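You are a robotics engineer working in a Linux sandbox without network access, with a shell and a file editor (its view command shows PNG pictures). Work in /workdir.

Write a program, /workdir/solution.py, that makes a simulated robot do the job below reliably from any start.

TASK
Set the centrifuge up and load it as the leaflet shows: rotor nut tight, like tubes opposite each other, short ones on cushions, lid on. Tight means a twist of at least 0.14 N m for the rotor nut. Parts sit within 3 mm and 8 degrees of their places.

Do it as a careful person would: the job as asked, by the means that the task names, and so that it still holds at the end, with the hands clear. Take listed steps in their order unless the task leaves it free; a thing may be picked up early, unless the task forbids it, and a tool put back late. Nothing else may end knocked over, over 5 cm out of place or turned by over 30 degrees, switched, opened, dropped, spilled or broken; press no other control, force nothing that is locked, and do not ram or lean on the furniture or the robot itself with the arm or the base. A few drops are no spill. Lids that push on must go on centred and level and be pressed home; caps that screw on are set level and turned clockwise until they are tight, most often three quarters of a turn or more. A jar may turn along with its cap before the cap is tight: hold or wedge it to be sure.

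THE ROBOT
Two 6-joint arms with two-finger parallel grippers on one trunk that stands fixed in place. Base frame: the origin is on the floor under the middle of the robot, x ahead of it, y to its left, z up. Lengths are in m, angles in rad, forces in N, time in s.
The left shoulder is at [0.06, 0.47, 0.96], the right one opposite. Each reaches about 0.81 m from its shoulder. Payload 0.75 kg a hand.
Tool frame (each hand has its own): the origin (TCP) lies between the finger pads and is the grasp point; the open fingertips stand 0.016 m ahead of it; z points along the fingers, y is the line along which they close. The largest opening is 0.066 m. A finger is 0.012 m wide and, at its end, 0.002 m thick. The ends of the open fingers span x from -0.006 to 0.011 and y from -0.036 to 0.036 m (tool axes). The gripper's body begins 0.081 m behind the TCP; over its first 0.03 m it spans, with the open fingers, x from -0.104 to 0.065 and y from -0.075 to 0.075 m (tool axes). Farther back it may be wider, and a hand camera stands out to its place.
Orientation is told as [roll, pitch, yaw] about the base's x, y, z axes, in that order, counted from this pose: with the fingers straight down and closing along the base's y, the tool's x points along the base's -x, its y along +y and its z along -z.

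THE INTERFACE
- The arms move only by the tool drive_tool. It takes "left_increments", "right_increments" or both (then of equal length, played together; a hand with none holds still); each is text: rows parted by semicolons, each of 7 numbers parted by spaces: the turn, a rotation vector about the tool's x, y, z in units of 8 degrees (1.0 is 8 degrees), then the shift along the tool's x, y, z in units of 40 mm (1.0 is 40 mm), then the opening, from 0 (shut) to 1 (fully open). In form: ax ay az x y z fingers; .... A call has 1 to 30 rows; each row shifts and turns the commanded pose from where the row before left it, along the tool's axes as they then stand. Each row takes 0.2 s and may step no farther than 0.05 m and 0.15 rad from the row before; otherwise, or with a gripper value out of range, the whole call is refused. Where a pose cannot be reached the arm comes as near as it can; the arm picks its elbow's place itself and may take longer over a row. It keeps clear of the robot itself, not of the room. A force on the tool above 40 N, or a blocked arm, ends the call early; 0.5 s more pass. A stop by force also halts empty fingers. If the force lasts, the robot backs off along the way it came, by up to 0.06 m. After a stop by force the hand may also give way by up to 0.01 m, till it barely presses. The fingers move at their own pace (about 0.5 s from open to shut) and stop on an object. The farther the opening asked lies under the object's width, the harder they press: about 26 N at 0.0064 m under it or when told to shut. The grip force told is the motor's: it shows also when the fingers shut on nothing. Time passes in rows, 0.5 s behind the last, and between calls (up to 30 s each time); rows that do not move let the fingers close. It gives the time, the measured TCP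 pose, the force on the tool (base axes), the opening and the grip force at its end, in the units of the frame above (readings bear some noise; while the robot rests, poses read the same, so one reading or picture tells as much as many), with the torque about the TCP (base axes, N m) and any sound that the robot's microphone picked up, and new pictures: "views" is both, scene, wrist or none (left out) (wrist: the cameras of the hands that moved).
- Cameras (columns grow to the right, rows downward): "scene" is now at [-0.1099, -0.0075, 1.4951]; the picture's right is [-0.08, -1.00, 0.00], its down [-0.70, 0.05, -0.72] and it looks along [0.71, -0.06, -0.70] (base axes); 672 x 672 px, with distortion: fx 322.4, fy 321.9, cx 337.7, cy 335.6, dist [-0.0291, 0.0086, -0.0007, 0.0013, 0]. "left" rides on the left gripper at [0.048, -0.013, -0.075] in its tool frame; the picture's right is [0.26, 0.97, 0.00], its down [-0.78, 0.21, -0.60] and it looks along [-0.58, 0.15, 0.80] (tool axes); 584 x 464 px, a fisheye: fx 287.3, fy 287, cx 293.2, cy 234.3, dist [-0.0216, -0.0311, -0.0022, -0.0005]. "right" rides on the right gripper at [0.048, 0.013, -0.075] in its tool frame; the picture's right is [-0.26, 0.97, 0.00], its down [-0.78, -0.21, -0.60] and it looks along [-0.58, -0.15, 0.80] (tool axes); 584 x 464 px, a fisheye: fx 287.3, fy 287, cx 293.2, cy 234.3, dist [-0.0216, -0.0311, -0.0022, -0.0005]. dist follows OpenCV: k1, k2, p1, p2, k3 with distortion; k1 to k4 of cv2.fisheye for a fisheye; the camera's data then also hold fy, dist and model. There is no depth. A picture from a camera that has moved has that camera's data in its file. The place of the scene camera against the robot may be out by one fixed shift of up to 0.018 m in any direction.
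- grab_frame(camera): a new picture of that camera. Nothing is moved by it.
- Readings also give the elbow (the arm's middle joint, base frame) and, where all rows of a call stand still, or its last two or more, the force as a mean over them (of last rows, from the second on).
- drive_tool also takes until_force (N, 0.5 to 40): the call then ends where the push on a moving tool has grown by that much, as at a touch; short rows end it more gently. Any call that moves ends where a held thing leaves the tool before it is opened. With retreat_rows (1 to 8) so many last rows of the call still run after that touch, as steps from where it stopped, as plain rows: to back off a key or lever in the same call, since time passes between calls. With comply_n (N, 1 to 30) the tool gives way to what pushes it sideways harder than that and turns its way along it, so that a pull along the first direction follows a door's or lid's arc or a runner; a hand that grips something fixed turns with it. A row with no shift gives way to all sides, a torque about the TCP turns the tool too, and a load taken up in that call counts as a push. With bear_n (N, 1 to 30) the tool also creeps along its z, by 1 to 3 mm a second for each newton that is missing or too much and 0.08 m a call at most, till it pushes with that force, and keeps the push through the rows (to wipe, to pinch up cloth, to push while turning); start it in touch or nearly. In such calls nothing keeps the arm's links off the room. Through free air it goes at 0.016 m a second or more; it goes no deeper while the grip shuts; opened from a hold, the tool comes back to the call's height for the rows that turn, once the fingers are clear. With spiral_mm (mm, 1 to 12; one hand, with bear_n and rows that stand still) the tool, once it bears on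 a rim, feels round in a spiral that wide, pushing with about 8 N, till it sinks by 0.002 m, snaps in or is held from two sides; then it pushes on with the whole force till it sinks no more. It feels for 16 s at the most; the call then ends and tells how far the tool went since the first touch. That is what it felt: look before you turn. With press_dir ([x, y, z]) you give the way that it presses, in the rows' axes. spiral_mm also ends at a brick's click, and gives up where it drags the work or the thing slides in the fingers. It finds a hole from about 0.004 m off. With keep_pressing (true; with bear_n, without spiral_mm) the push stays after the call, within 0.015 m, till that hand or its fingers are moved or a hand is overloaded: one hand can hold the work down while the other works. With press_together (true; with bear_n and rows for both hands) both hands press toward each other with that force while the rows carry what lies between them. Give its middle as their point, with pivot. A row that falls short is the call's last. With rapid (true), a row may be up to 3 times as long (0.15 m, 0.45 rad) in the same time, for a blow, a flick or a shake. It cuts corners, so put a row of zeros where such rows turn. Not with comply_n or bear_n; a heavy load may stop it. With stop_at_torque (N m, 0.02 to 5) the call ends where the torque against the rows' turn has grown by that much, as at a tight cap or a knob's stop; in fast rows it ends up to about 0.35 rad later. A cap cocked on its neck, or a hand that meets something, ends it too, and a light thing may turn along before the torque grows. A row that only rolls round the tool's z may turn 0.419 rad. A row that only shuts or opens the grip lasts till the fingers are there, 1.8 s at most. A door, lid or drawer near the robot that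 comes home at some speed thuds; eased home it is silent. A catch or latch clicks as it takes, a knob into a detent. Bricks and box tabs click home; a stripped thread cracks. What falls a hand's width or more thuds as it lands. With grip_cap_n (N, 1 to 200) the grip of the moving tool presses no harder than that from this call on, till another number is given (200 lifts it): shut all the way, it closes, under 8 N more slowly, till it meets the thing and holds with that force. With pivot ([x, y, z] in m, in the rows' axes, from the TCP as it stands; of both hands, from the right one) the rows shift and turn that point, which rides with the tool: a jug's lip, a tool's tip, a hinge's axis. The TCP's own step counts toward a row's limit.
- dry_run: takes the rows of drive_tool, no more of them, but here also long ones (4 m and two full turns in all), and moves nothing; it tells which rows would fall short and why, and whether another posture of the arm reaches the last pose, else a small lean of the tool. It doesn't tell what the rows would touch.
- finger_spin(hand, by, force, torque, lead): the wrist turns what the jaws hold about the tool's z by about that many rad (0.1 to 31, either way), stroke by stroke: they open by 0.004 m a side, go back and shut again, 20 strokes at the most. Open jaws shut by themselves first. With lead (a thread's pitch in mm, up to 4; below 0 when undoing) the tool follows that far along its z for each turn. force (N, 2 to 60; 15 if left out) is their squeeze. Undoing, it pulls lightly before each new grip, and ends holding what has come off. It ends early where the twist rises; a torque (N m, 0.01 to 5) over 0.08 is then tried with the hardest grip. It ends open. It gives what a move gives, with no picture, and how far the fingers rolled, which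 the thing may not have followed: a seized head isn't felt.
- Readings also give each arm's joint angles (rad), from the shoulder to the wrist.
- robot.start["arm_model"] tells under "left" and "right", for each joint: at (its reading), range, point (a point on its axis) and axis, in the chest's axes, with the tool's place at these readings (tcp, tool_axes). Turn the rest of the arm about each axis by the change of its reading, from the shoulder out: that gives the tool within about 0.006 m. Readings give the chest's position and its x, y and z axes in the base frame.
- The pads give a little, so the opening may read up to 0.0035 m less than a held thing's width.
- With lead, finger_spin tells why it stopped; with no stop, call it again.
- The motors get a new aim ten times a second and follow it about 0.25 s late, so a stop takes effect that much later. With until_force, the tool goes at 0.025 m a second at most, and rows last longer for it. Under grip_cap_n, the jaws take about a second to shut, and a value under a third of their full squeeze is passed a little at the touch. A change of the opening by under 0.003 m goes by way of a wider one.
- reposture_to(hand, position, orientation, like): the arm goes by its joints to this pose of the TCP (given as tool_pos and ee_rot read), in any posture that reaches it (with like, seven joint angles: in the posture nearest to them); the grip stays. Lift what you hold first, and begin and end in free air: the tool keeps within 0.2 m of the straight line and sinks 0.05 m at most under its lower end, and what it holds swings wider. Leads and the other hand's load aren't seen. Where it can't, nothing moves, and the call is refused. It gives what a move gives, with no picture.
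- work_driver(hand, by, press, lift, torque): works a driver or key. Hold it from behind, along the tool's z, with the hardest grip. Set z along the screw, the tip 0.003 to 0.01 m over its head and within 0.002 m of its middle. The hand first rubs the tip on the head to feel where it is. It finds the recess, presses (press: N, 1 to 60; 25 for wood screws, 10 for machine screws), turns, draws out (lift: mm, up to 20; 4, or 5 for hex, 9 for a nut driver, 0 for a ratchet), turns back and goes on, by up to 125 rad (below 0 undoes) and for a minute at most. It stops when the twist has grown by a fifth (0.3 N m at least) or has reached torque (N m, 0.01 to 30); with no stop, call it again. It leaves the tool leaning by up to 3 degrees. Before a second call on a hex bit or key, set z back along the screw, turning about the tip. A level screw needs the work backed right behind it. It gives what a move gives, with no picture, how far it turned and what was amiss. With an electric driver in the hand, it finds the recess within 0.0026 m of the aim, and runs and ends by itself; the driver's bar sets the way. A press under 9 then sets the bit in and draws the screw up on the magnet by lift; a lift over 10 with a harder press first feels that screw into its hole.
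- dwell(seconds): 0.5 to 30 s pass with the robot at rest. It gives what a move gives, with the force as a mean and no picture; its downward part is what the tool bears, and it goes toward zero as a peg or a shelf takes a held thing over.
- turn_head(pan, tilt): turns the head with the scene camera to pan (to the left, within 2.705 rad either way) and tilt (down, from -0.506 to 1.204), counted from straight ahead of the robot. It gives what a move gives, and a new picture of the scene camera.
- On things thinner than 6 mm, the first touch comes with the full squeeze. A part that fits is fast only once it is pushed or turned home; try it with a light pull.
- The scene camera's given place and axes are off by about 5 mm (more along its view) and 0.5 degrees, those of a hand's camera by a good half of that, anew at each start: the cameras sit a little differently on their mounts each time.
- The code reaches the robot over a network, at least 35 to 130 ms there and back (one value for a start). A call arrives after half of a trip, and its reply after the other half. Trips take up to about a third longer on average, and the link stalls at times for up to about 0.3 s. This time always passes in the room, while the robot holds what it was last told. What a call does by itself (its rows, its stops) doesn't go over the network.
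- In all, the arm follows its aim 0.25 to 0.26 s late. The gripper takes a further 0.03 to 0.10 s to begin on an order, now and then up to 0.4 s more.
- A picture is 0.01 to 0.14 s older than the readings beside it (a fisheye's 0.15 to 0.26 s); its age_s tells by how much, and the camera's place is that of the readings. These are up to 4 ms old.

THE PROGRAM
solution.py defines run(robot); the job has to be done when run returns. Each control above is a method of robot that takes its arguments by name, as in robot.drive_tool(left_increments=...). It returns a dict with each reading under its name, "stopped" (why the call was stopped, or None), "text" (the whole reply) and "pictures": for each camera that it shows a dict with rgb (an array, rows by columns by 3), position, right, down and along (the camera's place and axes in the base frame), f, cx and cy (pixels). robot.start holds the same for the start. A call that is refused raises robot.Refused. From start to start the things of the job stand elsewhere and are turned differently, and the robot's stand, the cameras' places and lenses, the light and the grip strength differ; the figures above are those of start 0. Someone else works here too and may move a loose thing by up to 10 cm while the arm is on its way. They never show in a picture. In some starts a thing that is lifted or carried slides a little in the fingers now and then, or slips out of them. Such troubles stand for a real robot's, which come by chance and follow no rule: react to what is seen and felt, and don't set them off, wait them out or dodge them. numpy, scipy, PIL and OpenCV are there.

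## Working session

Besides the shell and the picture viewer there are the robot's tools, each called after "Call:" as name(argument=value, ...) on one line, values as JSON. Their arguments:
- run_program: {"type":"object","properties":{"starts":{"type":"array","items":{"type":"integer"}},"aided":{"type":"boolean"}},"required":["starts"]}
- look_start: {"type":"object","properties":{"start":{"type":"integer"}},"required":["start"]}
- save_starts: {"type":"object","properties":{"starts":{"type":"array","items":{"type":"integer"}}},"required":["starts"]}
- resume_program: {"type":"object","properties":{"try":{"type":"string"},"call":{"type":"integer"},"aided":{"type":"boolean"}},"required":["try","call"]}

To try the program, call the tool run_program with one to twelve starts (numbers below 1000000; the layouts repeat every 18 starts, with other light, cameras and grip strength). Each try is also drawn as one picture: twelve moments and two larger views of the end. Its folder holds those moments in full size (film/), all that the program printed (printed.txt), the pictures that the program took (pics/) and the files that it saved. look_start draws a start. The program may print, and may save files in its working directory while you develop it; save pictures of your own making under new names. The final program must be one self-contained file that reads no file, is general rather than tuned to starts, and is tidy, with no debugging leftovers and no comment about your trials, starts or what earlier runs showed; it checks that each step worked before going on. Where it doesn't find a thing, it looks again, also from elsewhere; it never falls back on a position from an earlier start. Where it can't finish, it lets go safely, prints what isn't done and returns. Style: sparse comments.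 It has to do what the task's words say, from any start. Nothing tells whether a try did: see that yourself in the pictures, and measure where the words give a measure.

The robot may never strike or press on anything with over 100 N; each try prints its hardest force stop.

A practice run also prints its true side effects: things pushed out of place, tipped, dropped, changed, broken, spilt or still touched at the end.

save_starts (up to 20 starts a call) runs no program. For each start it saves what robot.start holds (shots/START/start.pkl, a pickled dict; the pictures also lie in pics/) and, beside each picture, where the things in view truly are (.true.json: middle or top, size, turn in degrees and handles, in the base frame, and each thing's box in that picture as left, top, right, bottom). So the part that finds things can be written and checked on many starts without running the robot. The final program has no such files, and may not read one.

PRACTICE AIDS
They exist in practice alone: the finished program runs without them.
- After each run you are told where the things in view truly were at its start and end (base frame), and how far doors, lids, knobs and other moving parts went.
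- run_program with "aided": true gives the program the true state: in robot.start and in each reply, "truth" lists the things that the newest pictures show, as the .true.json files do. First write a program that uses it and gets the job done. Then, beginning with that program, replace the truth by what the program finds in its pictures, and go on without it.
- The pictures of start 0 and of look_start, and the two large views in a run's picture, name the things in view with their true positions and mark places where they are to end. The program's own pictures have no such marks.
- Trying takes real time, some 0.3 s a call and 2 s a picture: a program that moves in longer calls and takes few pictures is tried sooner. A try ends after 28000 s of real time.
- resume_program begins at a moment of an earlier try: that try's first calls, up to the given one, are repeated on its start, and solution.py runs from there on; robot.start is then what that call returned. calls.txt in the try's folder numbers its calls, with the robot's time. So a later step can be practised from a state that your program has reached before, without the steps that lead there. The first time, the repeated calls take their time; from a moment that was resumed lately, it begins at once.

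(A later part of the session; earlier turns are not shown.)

Call:
run_program(starts=[72,73,75,82,84,87,114,115,117,119,121,124])

```text
start 72: the program ran to its end; ended at 1201 s after 860 calls; force stops 0; side effects: none; picture: runs/038_start72/film.png
truly, at the start (base frame, m): centrifuge middle [0.469, -0.041, 0.794], turned 85.0 degrees; damper ring middle [0.692, 0.284, 0.745], turned 60.0 degrees; rotor middle [0.422, 0.291, 0.767], turned 90.0 degrees; tube sleeve middle [0.723, 0.424, 0.773], turned -112.0 degrees; yellow-capped tube middle [0.613, -0.255, 0.785], turned -90.0 degrees; tube sleeve middle [0.709, 0.127, 0.773], turned 128.0 degrees; purple-capped tube middle [0.613, -0.375, 0.785], turned -90.0 degrees; tube sleeve middle [0.606, 0.42, 0.773], turned 8.0 degrees; tube cushion middle [0.301, 0.335, 0.75], turned 108.0 degrees; short green-capped tube middle [0.72, -0.369, 0.771], turned 11.0 degrees; tube sleeve middle [0.656, 0.154, 0.773], turned -25.0 degrees; yellow-capped tube middle [0.613, -0.335, 0.785], turned -90.0 degrees; tube sleeve middle [0.517, 0.152, 0.777], turned 126.0 degrees; purple-capped tube middle [0.613, -0.295, 0.785], turned -90.0 degrees; tube sleeve middle [0.759, 0.324, 0.773], turned 33.0 degrees; tube cushion middle [0.405, 0.416, 0.75], turned 53.0 degrees
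truly, at the end (base frame, m): centrifuge middle [0.467, -0.042, 0.794], turned 85.0 degrees; rotor middle [0.443, -0.04, 0.815], turned -36.0 degrees; tube sleeve middle [0.384, -0.066, 0.806], turned -136.0 degrees; yellow-capped tube middle [0.396, -0.006, 0.815], turned -82.0 degrees; tube sleeve middle [0.391, -0.002, 0.806], turned 96.0 degrees; purple-capped tube middle [0.39, -0.063, 0.815], turned -24.0 degrees; tube sleeve middle [0.494, -0.078, 0.806], turned 12.0 degrees; short green-capped tube middle [0.437, -0.092, 0.824], turned 68.0 degrees; tube sleeve middle [0.501, -0.014, 0.806], turned -96.0 degrees; yellow-capped tube middle [0.489, -0.074, 0.816], turned 152.0 degrees; tube sleeve middle [0.436, -0.103, 0.806], turned 65.0 degrees; purple-capped tube middle [0.495, -0.017, 0.815], turned 64.0 degrees; tube sleeve middle [0.449, 0.024, 0.806], turned -6.0 degrees; short green-capped tube middle [0.448, 0.012, 0.824], turned 122.0 degrees; centrifuge lid middle [0.443, -0.039, 0.864], turned -65.0 degrees; rotor nut middle [0.443, -0.04, 0.841], turned -35.0 degrees
(test: letting go of the yellow tube)
the yellow tube slipped out of the fingers
(test: letting go of the purple tube)
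the purple tube slipped out of the fingers
The centrifuge is set up and loaded.

start 73: the program ran to its end; ended at 1358 s after 875 calls; force stops 0; side effects: cf tube1 is still touched; picture: runs/038_start73/film.png
truly, at the start (base frame, m): centrifuge middle [0.425, -0.136, 0.794], turned -87.0 degrees; damper ring middle [0.645, 0.057, 0.745], turned 80.0 degrees; rotor middle [0.44, 0.185, 0.767], turned -90.0 degrees; tube sleeve middle [0.666, 0.324, 0.773], turned -13.0 degrees; yellow-capped tube middle [0.563, -0.355, 0.785], turned -90.0 degrees; tube sleeve middle [0.536, 0.338, 0.773], turned 75.0 degrees; purple-capped tube middle [0.563, -0.475, 0.785], turned -90.0 degrees; tube sleeve middle [0.675, 0.136, 0.773], turned 10.0 degrees; tube cushion middle [0.266, 0.247, 0.75], turned 43.0 degrees; short green-capped tube middle [0.624, -0.498, 0.771], turned -33.0 degrees; tube sleeve middle [0.666, 0.19, 0.773], turned 98.0 degrees; yellow-capped tube middle [0.563, -0.435, 0.785], turned -90.0 degrees; tube sleeve middle [0.435, 0.08, 0.777], turned 95.0 degrees; purple-capped tube middle [0.563, -0.395, 0.785], turned -90.0 degrees; tube sleeve middle [0.617, -0.035, 0.773], turned -37.0 degrees; tube cushion middle [0.291, 0.057, 0.754], turned 24.0 degrees
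truly, at the end (base frame, m): centrifuge middle [0.391, -0.139, 0.794], turned -85.0 degrees; rotor middle [0.416, -0.137, 0.815], turned 154.0 degrees; tube sleeve middle [0.358, -0.109, 0.806], turned -14.0 degrees; yellow-capped tube middle [0.595, -0.333, 0.755], turned -87.0 degrees; tube sleeve middle [0.411, -0.073, 0.806], turned -39.0 degrees; purple-capped tube middle [0.386, -0.156, 0.854], turned -56.0 degrees; tube sleeve middle [0.469, -0.101, 0.806], turned -57.0 degrees; short green-capped tube middle [0.624, -0.498, 0.771], turned -33.0 degrees; tube sleeve middle [0.363, -0.173, 0.806], turned 75.0 degrees; yellow-capped tube middle [0.364, -0.112, 0.816], turned -74.0 degrees; tube sleeve middle [0.421, -0.2, 0.806], turned 112.0 degrees; purple-capped tube middle [0.563, -0.395, 0.785], turned -90.0 degrees; tube sleeve middle [0.474, -0.164, 0.806], turned 63.0 degrees; short green-capped tube middle [0.42, -0.189, 0.824], turned 172.0 degrees; centrifuge lid middle [0.415, -0.415, 0.774], turned -90.0 degrees; rotor nut middle [0.416, -0.137, 0.841], turned 150.0 degrees
(test: letting go of the sleeve)
the sleeve slipped out of the fingers
the sleeve could not be held over its place
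(test: letting go of the yellow tube)
the yellow tube slipped out of the fingers
Not done: tubes, lid, centrifuge back in its place

start 75: the program ran to its end; ended at 1273 s after 867 calls; force stops 0; side effects: none; picture: runs/038_start75/film.png
truly, at the start (base frame, m): centrifuge middle [0.435, -0.13, 0.794], turned -90.0 degrees; damper ring middle [0.653, 0.078, 0.745], turned -50.0 degrees; rotor middle [0.44, 0.185, 0.767], turned -90.0 degrees; tube sleeve middle [0.608, 0.264, 0.773], turned -68.0 degrees; yellow-capped tube middle [0.557, -0.357, 0.785], turned -90.0 degrees; tube sleeve middle [0.372, 0.337, 0.773], turned 32.0 degrees; purple-capped tube middle [0.557, -0.477, 0.785], turned -90.0 degrees; tube sleeve middle [0.629, -0.139, 0.773], turned -74.0 degrees; tube cushion middle [0.342, 0.069, 0.754], turned 12.0 degrees; short green-capped tube middle [0.71, -0.414, 0.771], turned 99.0 degrees; tube sleeve middle [0.641, 0.001, 0.773], turned -75.0 degrees; yellow-capped tube middle [0.557, -0.437, 0.785], turned -90.0 degrees; tube sleeve middle [0.432, 0.018, 0.773], turned -46.0 degrees; purple-capped tube middle [0.557, -0.397, 0.785], turned -90.0 degrees; tube sleeve middle [0.663, 0.143, 0.773], turned -123.0 degrees; tube cushion middle [0.482, 0.323, 0.75], turned 71.0 degrees
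truly, at the end (base frame, m): centrifuge middle [0.435, -0.13, 0.794], turned -90.0 degrees; rotor middle [0.46, -0.13, 0.815], turned -31.0 degrees; tube sleeve middle [0.406, -0.097, 0.806], turned -151.0 degrees; yellow-capped tube middle [0.41, -0.158, 0.815], turned -24.0 degrees; tube sleeve middle [0.461, -0.066, 0.806], turned -120.0 degrees; purple-capped tube middle [0.459, -0.187, 0.815], turned -13.0 degrees; tube sleeve middle [0.459, -0.194, 0.806], turned -36.0 degrees; short green-capped tube middle [0.698, -0.397, 0.747], turned 92.0 degrees; tube sleeve middle [0.515, -0.163, 0.806], turned -24.0 degrees; yellow-capped tube middle [0.51, -0.102, 0.815], turned 70.0 degrees; tube sleeve middle [0.516, -0.099, 0.806], turned 42.0 degrees; purple-capped tube middle [0.461, -0.073, 0.815], turned -158.0 degrees; tube sleeve middle [0.404, -0.161, 0.806], turned -163.0 degrees; centrifuge lid middle [0.408, -0.433, 0.774], turned -105.0 degrees; rotor nut middle [0.46, -0.13, 0.841], turned -54.0 degrees; rotor parts tray middle [0.435, 0.155, 0.754], turned -90.0 degrees
the fingers missed the sleeve
(test: letting go of the purple tube)
the purple tube slipped out of the fingers
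(test: letting go of the green tube)
the green tube slipped out of the fingers
(test: letting go of the yellow tube)
the yellow tube slipped out of the fingers
the green tube is not where it was
the left hand cannot shift the centrifuge
the left hand cannot shift the centrifuge
the left hand cannot shift the centrifuge
the left hand cannot shift the centrifuge
the left hand cannot shift the centrifuge
the left hand cannot shift the centrifuge
Not done: tubes, lid, centrifuge back in its place

start 82: the program ran to its end; ended at 1154 s after 868 calls; force stops 0; side effects: none; picture: runs/038_start82/film.png
truly, at the start (base frame, m): centrifuge middle [0.418, -0.049, 0.794], turned -89.0 degrees; damper ring middle [0.425, 0.156, 0.749], turned 82.0 degrees; rotor middle [0.44, 0.285, 0.767], turned -90.0 degrees; tube sleeve middle [0.651, 0.319, 0.773], turned 32.0 degrees; yellow-capped tube middle [0.563, -0.255, 0.785], turned -90.0 degrees; tube sleeve middle [0.402, 0.428, 0.773], turned -148.0 degrees; purple-capped tube middle [0.563, -0.375, 0.785], turned -90.0 degrees; tube sleeve middle [0.646, 0.126, 0.773], turned 85.0 degrees; tube cushion middle [0.561, 0.216, 0.754], turned -113.0 degrees; short green-capped tube middle [0.607, -0.4, 0.771], turned -92.0 degrees; tube sleeve middle [0.359, 0.171, 0.777], turned 83.0 degrees; yellow-capped tube middle [0.563, -0.335, 0.785], turned -90.0 degrees; tube sleeve middle [0.648, 0.26, 0.773], turned 41.0 degrees; purple-capped tube middle [0.563, -0.295, 0.785], turned -90.0 degrees; tube sleeve middle [0.663, -0.098, 0.773], turned 170.0 degrees; short green-capped tube middle [0.603, -0.311, 0.771], turned 37.0 degrees
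truly, at the end (base frame, m): centrifuge middle [0.419, -0.049, 0.794], turned -89.0 degrees; rotor middle [0.443, -0.048, 0.815], turned 152.0 degrees; tube sleeve middle [0.445, -0.112, 0.806], turned -33.0 degrees; yellow-capped tube middle [0.393, -0.021, 0.815], turned -90.0 degrees; tube sleeve middle [0.442, 0.016, 0.806], turned -103.0 degrees; purple-capped tube middle [0.492, -0.017, 0.816], turned 44.0 degrees; tube sleeve middle [0.389, -0.082, 0.806], turned 88.0 degrees; short green-capped tube middle [0.443, 0.004, 0.824], turned -159.0 degrees; tube sleeve middle [0.5, -0.078, 0.806], turned 96.0 degrees; yellow-capped tube middle [0.494, -0.075, 0.815], turned 51.0 degrees; tube sleeve middle [0.498, -0.014, 0.806], turned -12.0 degrees; purple-capped tube middle [0.395, -0.078, 0.815], turned -142.0 degrees; tube sleeve middle [0.387, -0.018, 0.806], turned 127.0 degrees; short green-capped tube middle [0.445, -0.1, 0.824], turned 73.0 degrees; centrifuge lid middle [0.444, -0.047, 0.864], turned -73.0 degrees; rotor nut middle [0.444, -0.048, 0.841], turned 28.0 degrees
(test: letting go of the sleeve)
the sleeve slipped out of the fingers
(test: letting go of the yellow tube)
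the yellow tube slipped out of the fingers
the green tube is not where it was
The centrifuge is set up and loaded.

start 84: the program ran to its end; ended at 1201 s after 890 calls; force stops 0; side effects: none; picture: runs/038_start84/film.png
truly, at the start (base frame, m): centrifuge middle [0.42, -0.052, 0.794], turned -89.0 degrees; damper ring middle [0.465, 0.428, 0.745], turned 14.0 degrees; rotor middle [0.413, 0.264, 0.767], turned -90.0 degrees; tube sleeve middle [0.671, 0.371, 0.773], turned 115.0 degrees; yellow-capped tube middle [0.555, -0.256, 0.785], turned -88.0 degrees; tube sleeve middle [0.636, 0.081, 0.773], turned 87.0 degrees; purple-capped tube middle [0.56, -0.376, 0.785], turned -88.0 degrees; tube sleeve middle [0.627, 0.004, 0.773], turned 100.0 degrees; tube cushion middle [0.52, 0.158, 0.754], turned -122.0 degrees; short green-capped tube middle [0.607, -0.274, 0.771], turned -156.0 degrees; tube sleeve middle [0.651, 0.303, 0.773], turned 87.0 degrees; yellow-capped tube middle [0.558, -0.336, 0.785], turned -88.0 degrees; tube sleeve middle [0.689, 0.232, 0.773], turned -17.0 degrees; purple-capped tube middle [0.556, -0.296, 0.785], turned -88.0 degrees; tube sleeve middle [0.594, 0.353, 0.773], turned 154.0 degrees; tube cushion middle [0.518, 0.226, 0.754], turned -86.0 degrees
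truly, at the end (base frame, m): centrifuge middle [0.402, -0.053, 0.794], turned -89.0 degrees; rotor middle [0.426, -0.052, 0.815], turned 152.0 degrees; tube sleeve middle [0.429, -0.117, 0.806], turned 23.0 degrees; yellow-capped tube middle [0.375, -0.026, 0.815], turned -152.0 degrees; tube sleeve middle [0.372, -0.087, 0.806], turned 109.0 degrees; purple-capped tube middle [0.474, -0.021, 0.815], turned 86.0 degrees; tube sleeve middle [0.424, 0.011, 0.806], turned 80.0 degrees; short green-capped tube middle [0.429, -0.105, 0.824], turned -116.0 degrees; tube sleeve middle [0.369, -0.023, 0.806], turned 25.0 degrees; yellow-capped tube middle [0.477, -0.079, 0.815], turned 10.0 degrees; tube sleeve middle [0.48, -0.018, 0.806], turned -96.0 degrees; purple-capped tube middle [0.378, -0.084, 0.816], turned -105.0 degrees; tube sleeve middle [0.483, -0.082, 0.806], turned 131.0 degrees; short green-capped tube middle [0.424, 0.0, 0.824], turned 31.0 degrees; centrifuge lid middle [0.427, -0.052, 0.864], turned -38.0 degrees; rotor nut middle [0.427, -0.052, 0.841], turned -155.0 degrees
(test: letting go of the yellow tube)
the yellow tube slipped out of the fingers
(test: letting go of the purple tube)
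the purple tube slipped out of the fingers
the purple tube is not where it was
Not done: lid, centrifuge back in its place

start 87: the program ran to its end; ended at 1377 s after 955 calls; force stops 0; side effects: cf tube1 is still touched; picture: runs/038_start87/film.png
truly, at the start (base frame, m): centrifuge middle [0.435, -0.025, 0.794], turned -90.0 degrees; rotor middle [0.372, 0.443, 0.763], turned 87.0 degrees; tube sleeve middle [0.531, 0.208, 0.777], turned -44.0 degrees; yellow-capped tube middle [0.562, -0.25, 0.785], turned -94.0 degrees; tube sleeve middle [0.626, 0.262, 0.773], turned -144.0 degrees; purple-capped tube middle [0.553, -0.37, 0.785], turned -94.0 degrees; tube sleeve middle [0.704, 0.32, 0.773], turned -127.0 degrees; tube cushion middle [0.652, 0.351, 0.75], turned 92.0 degrees; short green-capped tube middle [0.642, -0.108, 0.771], turned -151.0 degrees; tube sleeve middle [0.627, 0.086, 0.773], turned 40.0 degrees; yellow-capped tube middle [0.556, -0.33, 0.785], turned -94.0 degrees; tube sleeve middle [0.485, 0.238, 0.777], turned -98.0 degrees; purple-capped tube middle [0.559, -0.29, 0.785], turned -94.0 degrees; tube sleeve middle [0.363, 0.145, 0.777], turned 69.0 degrees; tube cushion middle [0.311, 0.164, 0.754], turned 154.0 degrees; short green-capped tube middle [0.637, -0.348, 0.771], turned 9.0 degrees
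truly, at the end (base frame, m): centrifuge middle [0.393, -0.026, 0.794], turned -87.0 degrees; rotor middle [0.419, -0.024, 0.815], turned 155.0 degrees; tube sleeve middle [0.425, -0.088, 0.806], turned -114.0 degrees; yellow-capped tube middle [0.413, 0.033, 0.815], turned -149.0 degrees; tube sleeve middle [0.471, 0.013, 0.806], turned 155.0 degrees; purple-capped tube middle [0.337, -0.464, 0.9], turned 147.0 degrees; tube sleeve middle [0.366, -0.061, 0.806], turned -125.0 degrees; short green-capped tube middle [0.376, -0.054, 0.824], turned -147.0 degrees; tube sleeve middle [0.361, 0.002, 0.806], turned 33.0 degrees; yellow-capped tube middle [0.424, -0.082, 0.815], turned 162.0 degrees; tube sleeve middle [0.413, 0.039, 0.806], turned 150.0 degrees; purple-capped tube middle [0.471, -0.048, 0.815], turned 5.0 degrees; tube sleeve middle [0.477, -0.051, 0.806], turned 65.0 degrees; short green-capped tube middle [0.461, 0.006, 0.824], turned 174.0 degrees; centrifuge lid middle [0.386, -0.302, 0.774], turned -17.0 degrees; rotor nut middle [0.418, -0.024, 0.841], turned 121.0 degrees
(test: letting go of the rotor)
the rotor slipped out of the fingers
(test: letting go of the purple tube)
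the purple tube slipped out of the fingers
(test: letting go of the yellow tube)
the yellow tube slipped out of the fingers
Not done: tubes, lid, centrifuge back in its place

start 114: the program ran to its end; ended at 1091 s after 805 calls; force stops 0; side effects: none; picture: runs/038_start114/film.png
truly, at the start (base frame, m): centrifuge middle [0.407, 0.07, 0.794], turned -89.0 degrees; damper ring middle [0.617, 0.248, 0.745], turned 155.0 degrees; rotor middle [0.443, 0.407, 0.767], turned -173.0 degrees; tube sleeve middle [0.6, 0.521, 0.773], turned -1.0 degrees; yellow-capped tube middle [0.569, -0.154, 0.785], turned -94.0 degrees; tube sleeve middle [0.627, 0.178, 0.773], turned -138.0 degrees; purple-capped tube middle [0.561, -0.274, 0.785], turned -94.0 degrees; tube sleeve middle [0.327, 0.465, 0.777], turned 172.0 degrees; tube cushion middle [0.315, 0.264, 0.754], turned 110.0 degrees; short green-capped tube middle [0.504, -0.401, 0.771], turned -90.0 degrees; tube sleeve middle [0.27, 0.366, 0.773], turned 76.0 degrees; yellow-capped tube middle [0.564, -0.234, 0.785], turned -94.0 degrees; tube sleeve middle [0.267, 0.309, 0.773], turned 91.0 degrees; purple-capped tube middle [0.567, -0.194, 0.785], turned -94.0 degrees; tube sleeve middle [0.643, 0.359, 0.773], turned -51.0 degrees; tube cushion middle [0.437, 0.551, 0.75], turned 106.0 degrees
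truly, at the end (base frame, m): centrifuge middle [0.407, 0.07, 0.794], turned -89.0 degrees; rotor middle [0.432, 0.07, 0.815], turned 149.0 degrees; tube sleeve middle [0.488, 0.101, 0.806], turned -138.0 degrees; yellow-capped tube middle [0.434, 0.127, 0.815], turned -62.0 degrees; tube sleeve middle [0.378, 0.103, 0.806], turned -153.0 degrees; purple-capped tube middle [0.383, 0.1, 0.815], turned -47.0 degrees; tube sleeve middle [0.376, 0.039, 0.806], turned 77.0 degrees; short green-capped tube middle [0.478, 0.095, 0.824], turned -59.0 degrees; tube sleeve middle [0.431, 0.006, 0.806], turned 29.0 degrees; yellow-capped tube middle [0.431, 0.012, 0.815], turned -133.0 degrees; tube sleeve middle [0.487, 0.036, 0.806], turned 174.0 degrees; purple-capped tube middle [0.482, 0.04, 0.815], turned 1.0 degrees; tube sleeve middle [0.434, 0.134, 0.806], turned -114.0 degrees; short green-capped tube middle [0.387, 0.045, 0.824], turned -41.0 degrees; centrifuge lid middle [0.433, 0.07, 0.864], turned 12.0 degrees; rotor nut middle [0.432, 0.07, 0.841], turned 103.0 degrees
(test: letting go of the sleeve)
the sleeve slipped out of the fingers
(test: letting go of the cushion)
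the cushion slipped out of the fingers
The centrifuge is set up and loaded.

start 115: the program ran to its end; ended at 1247 s after 867 calls; force stops 0; side effects: none; picture: runs/038_start115/film.png
truly, at the start (base frame, m): centrifuge middle [0.418, 0.011, 0.794], turned -92.0 degrees; damper ring middle [0.258, 0.35, 0.745], turned 110.0 degrees; rotor middle [0.44, 0.335, 0.767], turned -90.0 degrees; tube sleeve middle [0.338, 0.477, 0.773], turned -174.0 degrees; yellow-capped tube middle [0.563, -0.205, 0.785], turned -90.0 degrees; tube sleeve middle [0.672, 0.315, 0.773], turned 0.0 degrees; purple-capped tube middle [0.563, -0.325, 0.785], turned -90.0 degrees; tube sleeve middle [0.616, 0.045, 0.773], turned -65.0 degrees; tube cushion middle [0.633, 0.296, 0.75], turned -47.0 degrees; short green-capped tube middle [0.657, -0.074, 0.771], turned -44.0 degrees; tube sleeve middle [0.604, 0.416, 0.773], turned 31.0 degrees; yellow-capped tube middle [0.563, -0.285, 0.785], turned -90.0 degrees; tube sleeve middle [0.417, 0.215, 0.777], turned -115.0 degrees; purple-capped tube middle [0.563, -0.245, 0.785], turned -90.0 degrees; tube sleeve middle [0.563, 0.205, 0.777], turned -90.0 degrees; tube cushion middle [0.647, 0.378, 0.75], turned 141.0 degrees
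truly, at the end (base frame, m): centrifuge middle [0.34, 0.011, 0.794], turned -92.0 degrees; rotor middle [0.365, 0.01, 0.816], turned -91.0 degrees; tube sleeve middle [0.366, 0.074, 0.808], turned 29.0 degrees; yellow-capped tube middle [0.366, 0.067, 0.818], turned -55.0 degrees; tube sleeve middle [0.309, -0.021, 0.804], turned 3.0 degrees; purple-capped tube middle [0.316, 0.039, 0.816], turned -90.0 degrees; tube sleeve middle [0.311, 0.043, 0.806], turned -48.0 degrees; short green-capped tube middle [0.586, -0.025, 0.747], turned 122.0 degrees; tube sleeve middle [0.421, 0.04, 0.809], turned -91.0 degrees; yellow-capped tube middle [0.364, -0.048, 0.814], turned 10.0 degrees; tube sleeve middle [0.42, -0.023, 0.807], turned -98.0 degrees; purple-capped tube middle [0.414, -0.02, 0.817], turned -49.0 degrees; tube sleeve middle [0.364, -0.054, 0.805], turned -150.0 degrees; short green-capped tube middle [0.411, 0.034, 0.827], turned -69.0 degrees; centrifuge lid middle [0.415, -0.265, 0.774], turned -90.0 degrees; rotor nut middle [0.364, 0.009, 0.842], turned 175.0 degrees
(test: letting go of the damper ring)
the damper ring slipped out of the fingers
(test: letting go of the green tube)
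the green tube slipped out of the fingers
no hand can get at the green tube
no hand can get at the green tube
no hand can get at the green tube
no hand can get at the green tube
no hand can get at the green tube
no hand can get at the green tube
Not done: tubes, lid, centrifuge back in its place

start 117: the program ran to its end; ended at 1332 s after 906 calls; force stops 0; side effects: none; picture: runs/038_start117/film.png
truly, at the start (base frame, m): centrifuge middle [0.405, -0.143, 0.794], turned -87.0 degrees; damper ring middle [0.628, -0.034, 0.745], turned -59.0 degrees; rotor middle [0.44, 0.185, 0.767], turned -90.0 degrees; tube sleeve middle [0.34, 0.075, 0.777], turned -112.0 degrees; yellow-capped tube middle [0.563, -0.355, 0.785], turned -90.0 degrees; tube sleeve middle [0.294, 0.131, 0.777], turned 135.0 degrees; purple-capped tube middle [0.563, -0.475, 0.785], turned -90.0 degrees; tube sleeve middle [0.632, 0.066, 0.773], turned 5.0 degrees; tube cushion middle [0.458, 0.329, 0.75], turned -71.0 degrees; short green-capped tube middle [0.66, -0.263, 0.771], turned -81.0 degrees; tube sleeve middle [0.406, 0.333, 0.773], turned -55.0 degrees; yellow-capped tube middle [0.563, -0.435, 0.785], turned -90.0 degrees; tube sleeve middle [0.497, 0.371, 0.773], turned 81.0 degrees; purple-capped tube middle [0.563, -0.395, 0.785], turned -90.0 degrees; tube sleeve middle [0.489, 0.02, 0.773], turned -132.0 degrees; tube cushion middle [0.434, 0.054, 0.754], turned 163.0 degrees
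truly, at the end (base frame, m): centrifuge middle [0.366, -0.143, 0.794], turned -87.0 degrees; rotor middle [0.391, -0.142, 0.815], turned 155.0 degrees; tube sleeve middle [0.449, -0.168, 0.806], turned -55.0 degrees; yellow-capped tube middle [0.443, -0.166, 0.815], turned 1.0 degrees; tube sleeve middle [0.397, -0.205, 0.806], turned 151.0 degrees; purple-capped tube middle [0.344, -0.175, 0.815], turned -60.0 degrees; tube sleeve middle [0.338, -0.179, 0.806], turned -17.0 degrees; short green-capped tube middle [0.66, -0.263, 0.771], turned -81.0 degrees; tube sleeve middle [0.333, -0.115, 0.806], turned 32.0 degrees; yellow-capped tube middle [0.339, -0.118, 0.815], turned -71.0 degrees; tube sleeve middle [0.443, -0.105, 0.806], turned 157.0 degrees; purple-capped tube middle [0.563, -0.395, 0.785], turned -90.0 degrees; tube sleeve middle [0.385, -0.078, 0.806], turned -167.0 degrees; centrifuge lid middle [0.415, -0.415, 0.774], turned -90.0 degrees; rotor nut middle [0.391, -0.142, 0.841], turned -106.0 degrees; sample tray middle [0.435, -0.415, 0.754], turned -90.0 degrees
(test: letting go of the sleeve)
the sleeve slipped out of the fingers
the sleeve is not where it was
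(test: letting go of the cushion)
the cushion slipped out of the fingers
Not done: tubes, lid, centrifuge back in its place

start 119: the program ran to its end; ended at 1193 s after 892 calls; force stops 0; side effects: cf lid is still touched; picture: runs/038_start119/film.png
truly, at the start (base frame, m): centrifuge middle [0.45, 0.056, 0.794], turned -90.0 degrees; damper ring middle [0.7, 0.437, 0.745], turned 109.0 degrees; rotor middle [0.44, 0.385, 0.767], turned -90.0 degrees; tube sleeve middle [0.265, 0.337, 0.773], turned 113.0 degrees; yellow-capped tube middle [0.563, -0.155, 0.785], turned -90.0 degrees; tube sleeve middle [0.308, 0.46, 0.777], turned -46.0 degrees; purple-capped tube middle [0.563, -0.275, 0.785], turned -90.0 degrees; tube sleeve middle [0.358, 0.495, 0.773], turned 143.0 degrees; tube cushion middle [0.309, 0.377, 0.754], turned 8.0 degrees; short green-capped tube middle [0.656, 0.075, 0.771], turned -55.0 degrees; tube sleeve middle [0.625, 0.242, 0.773], turned 108.0 degrees; yellow-capped tube middle [0.563, -0.235, 0.785], turned -90.0 degrees; tube sleeve middle [0.472, 0.216, 0.773], turned 102.0 degrees; purple-capped tube middle [0.563, -0.195, 0.785], turned -90.0 degrees; tube sleeve middle [0.668, -0.048, 0.773], turned -170.0 degrees; tube cushion middle [0.29, 0.254, 0.754], turned -140.0 degrees
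truly, at the end (base frame, m): centrifuge middle [0.413, 0.057, 0.794], turned -89.0 degrees; rotor middle [0.438, 0.058, 0.815], turned -152.0 degrees; tube sleeve middle [0.44, 0.122, 0.806], turned -179.0 degrees; yellow-capped tube middle [0.44, 0.115, 0.815], turned -36.0 degrees; tube sleeve middle [0.495, 0.088, 0.806], turned -58.0 degrees; purple-capped tube middle [0.487, 0.028, 0.815], turned -82.0 degrees; tube sleeve middle [0.384, 0.091, 0.806], turned -10.0 degrees; short green-capped tube middle [0.392, 0.033, 0.824], turned -84.0 degrees; tube sleeve middle [0.382, 0.027, 0.806], turned 115.0 degrees; yellow-capped tube middle [0.437, 0.0, 0.815], turned -127.0 degrees; tube sleeve middle [0.493, 0.024, 0.806], turned -50.0 degrees; purple-capped tube middle [0.39, 0.088, 0.815], turned -111.0 degrees; tube sleeve middle [0.437, -0.006, 0.806], turned -148.0 degrees; short green-capped tube middle [0.484, 0.082, 0.824], turned 5.0 degrees; centrifuge lid middle [0.439, 0.058, 0.866], turned 32.0 degrees; rotor nut middle [0.438, 0.058, 0.841], turned 140.0 degrees
(test: letting go of the rotor)
the rotor slipped out of the fingers
the sleeve is not where it was
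the cushion is not where it was
Not done: lid, centrifuge back in its place

start 121: the program ran to its end; ended at 1357 s after 885 calls; force stops 0; side effects: none; picture: runs/038_start121/film.png
truly, at the start (base frame, m): centrifuge middle [0.44, -0.052, 0.794], turned -91.0 degrees; damper ring middle [0.302, 0.23, 0.749], turned -5.0 degrees; rotor middle [0.44, 0.285, 0.767], turned -90.0 degrees; tube sleeve middle [0.658, 0.071, 0.773], turned -129.0 degrees; yellow-capped tube middle [0.563, -0.255, 0.785], turned -90.0 degrees; tube sleeve middle [0.488, 0.118, 0.773], turned 10.0 degrees; purple-capped tube middle [0.563, -0.375, 0.785], turned -90.0 degrees; tube sleeve middle [0.675, 0.257, 0.773], turned 172.0 degrees; tube cushion middle [0.441, 0.419, 0.75], turned 76.0 degrees; short green-capped tube middle [0.632, -0.415, 0.771], turned -88.0 degrees; tube sleeve middle [0.322, 0.365, 0.777], turned 80.0 degrees; yellow-capped tube middle [0.563, -0.335, 0.785], turned -90.0 degrees; tube sleeve middle [0.556, 0.442, 0.773], turned -143.0 degrees; purple-capped tube middle [0.563, -0.295, 0.785], turned -90.0 degrees; tube sleeve middle [0.657, -0.013, 0.773], turned 119.0 degrees; tube cushion middle [0.616, 0.096, 0.75], turned -159.0 degrees
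truly, at the end (base frame, m): centrifuge middle [0.404, -0.051, 0.794], turned -89.0 degrees; rotor middle [0.429, -0.051, 0.815], turned 153.0 degrees; tube sleeve middle [0.375, -0.086, 0.806], turned -107.0 degrees; yellow-capped tube middle [0.639, -0.579, 0.747], turned -110.0 degrees; tube sleeve middle [0.432, -0.115, 0.806], turned -25.0 degrees; purple-capped tube middle [0.563, -0.379, 0.785], turned -91.0 degrees; tube sleeve middle [0.483, -0.016, 0.806], turned 88.0 degrees; short green-capped tube middle [0.632, -0.415, 0.771], turned -88.0 degrees; tube sleeve middle [0.372, -0.021, 0.806], turned 136.0 degrees; yellow-capped tube middle [0.564, -0.339, 0.785], turned -92.0 degrees; tube sleeve middle [0.486, -0.08, 0.806], turned -167.0 degrees; purple-capped tube middle [0.564, -0.299, 0.785], turned -90.0 degrees; tube sleeve middle [0.426, 0.013, 0.806], turned 146.0 degrees; tube cushion middle [0.511, -0.02, 0.832], turned 23.0 degrees; short green-capped tube middle [0.555, -0.524, 0.771], turned -160.0 degrees; centrifuge lid middle [0.416, -0.317, 0.774], turned -91.0 degrees
(test: letting go of the sleeve)
the sleeve slipped out of the fingers
the fingers missed the sleeve
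the fingers missed the sleeve
the sleeve is not where it was
(test: letting go of the cushion)
the cushion slipped out of the fingers
the cushion is not where it was
the fingers missed the cushion
the fingers missed the cushion
Not done: cushions, tubes, lid, centrifuge back in its place

start 124: the program ran to its end; ended at 1267 s after 902 calls; force stops 0; side effects: cf lid is still touched; picture: runs/038_start124/film.png
truly, at the start (base frame, m): centrifuge middle [0.416, -0.026, 0.794], turned -90.0 degrees; rotor middle [0.433, 0.278, 0.767], turned -89.0 degrees; tube sleeve middle [0.611, 0.205, 0.773], turned 176.0 degrees; yellow-capped tube middle [0.556, -0.258, 0.785], turned -89.0 degrees; tube sleeve middle [0.436, 0.42, 0.773], turned 149.0 degrees; purple-capped tube middle [0.557, -0.378, 0.785], turned -89.0 degrees; tube sleeve middle [0.312, 0.277, 0.777], turned -172.0 degrees; tube cushion middle [0.514, 0.428, 0.75], turned -73.0 degrees; short green-capped tube middle [0.646, -0.02, 0.771], turned 173.0 degrees; tube sleeve middle [0.631, 0.404, 0.773], turned -80.0 degrees; yellow-capped tube middle [0.557, -0.338, 0.785], turned -89.0 degrees; tube sleeve middle [0.694, 0.337, 0.773], turned -54.0 degrees; purple-capped tube middle [0.557, -0.298, 0.785], turned -89.0 degrees; tube sleeve middle [0.629, 0.122, 0.773], turned 99.0 degrees; tube cushion middle [0.559, 0.458, 0.75], turned -168.0 degrees; short green-capped tube middle [0.602, -0.194, 0.771], turned 132.0 degrees
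truly, at the end (base frame, m): centrifuge middle [0.384, -0.038, 0.794], turned -89.0 degrees; rotor middle [0.41, -0.037, 0.815], turned 153.0 degrees; tube sleeve middle [0.463, -0.002, 0.806], turned 106.0 degrees; yellow-capped tube middle [0.413, -0.095, 0.815], turned -59.0 degrees; tube sleeve middle [0.406, 0.026, 0.806], turned -148.0 degrees; purple-capped tube middle [0.461, -0.063, 0.816], turned 9.0 degrees; tube sleeve middle [0.352, -0.009, 0.806], turned 65.0 degrees; short green-capped tube middle [0.453, -0.009, 0.824], turned -153.0 degrees; tube sleeve middle [0.467, -0.066, 0.806], turned -103.0 degrees; yellow-capped tube middle [0.406, 0.02, 0.815], turned -156.0 degrees; tube sleeve middle [0.356, -0.072, 0.806], turned -54.0 degrees; purple-capped tube middle [0.358, -0.012, 0.815], turned -103.0 degrees; tube sleeve middle [0.413, -0.101, 0.806], turned 72.0 degrees; short green-capped tube middle [0.366, -0.066, 0.824], turned 137.0 degrees; centrifuge lid middle [0.412, -0.037, 0.87], turned -144.0 degrees; rotor nut middle [0.409, -0.037, 0.841], turned 144.0 degrees
(test: letting go of the rotor nut)
the rotor nut slipped out of the fingers
(test: letting go of the cushion)
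the cushion slipped out of the fingers
Not done: lid, centrifuge back in its place
```

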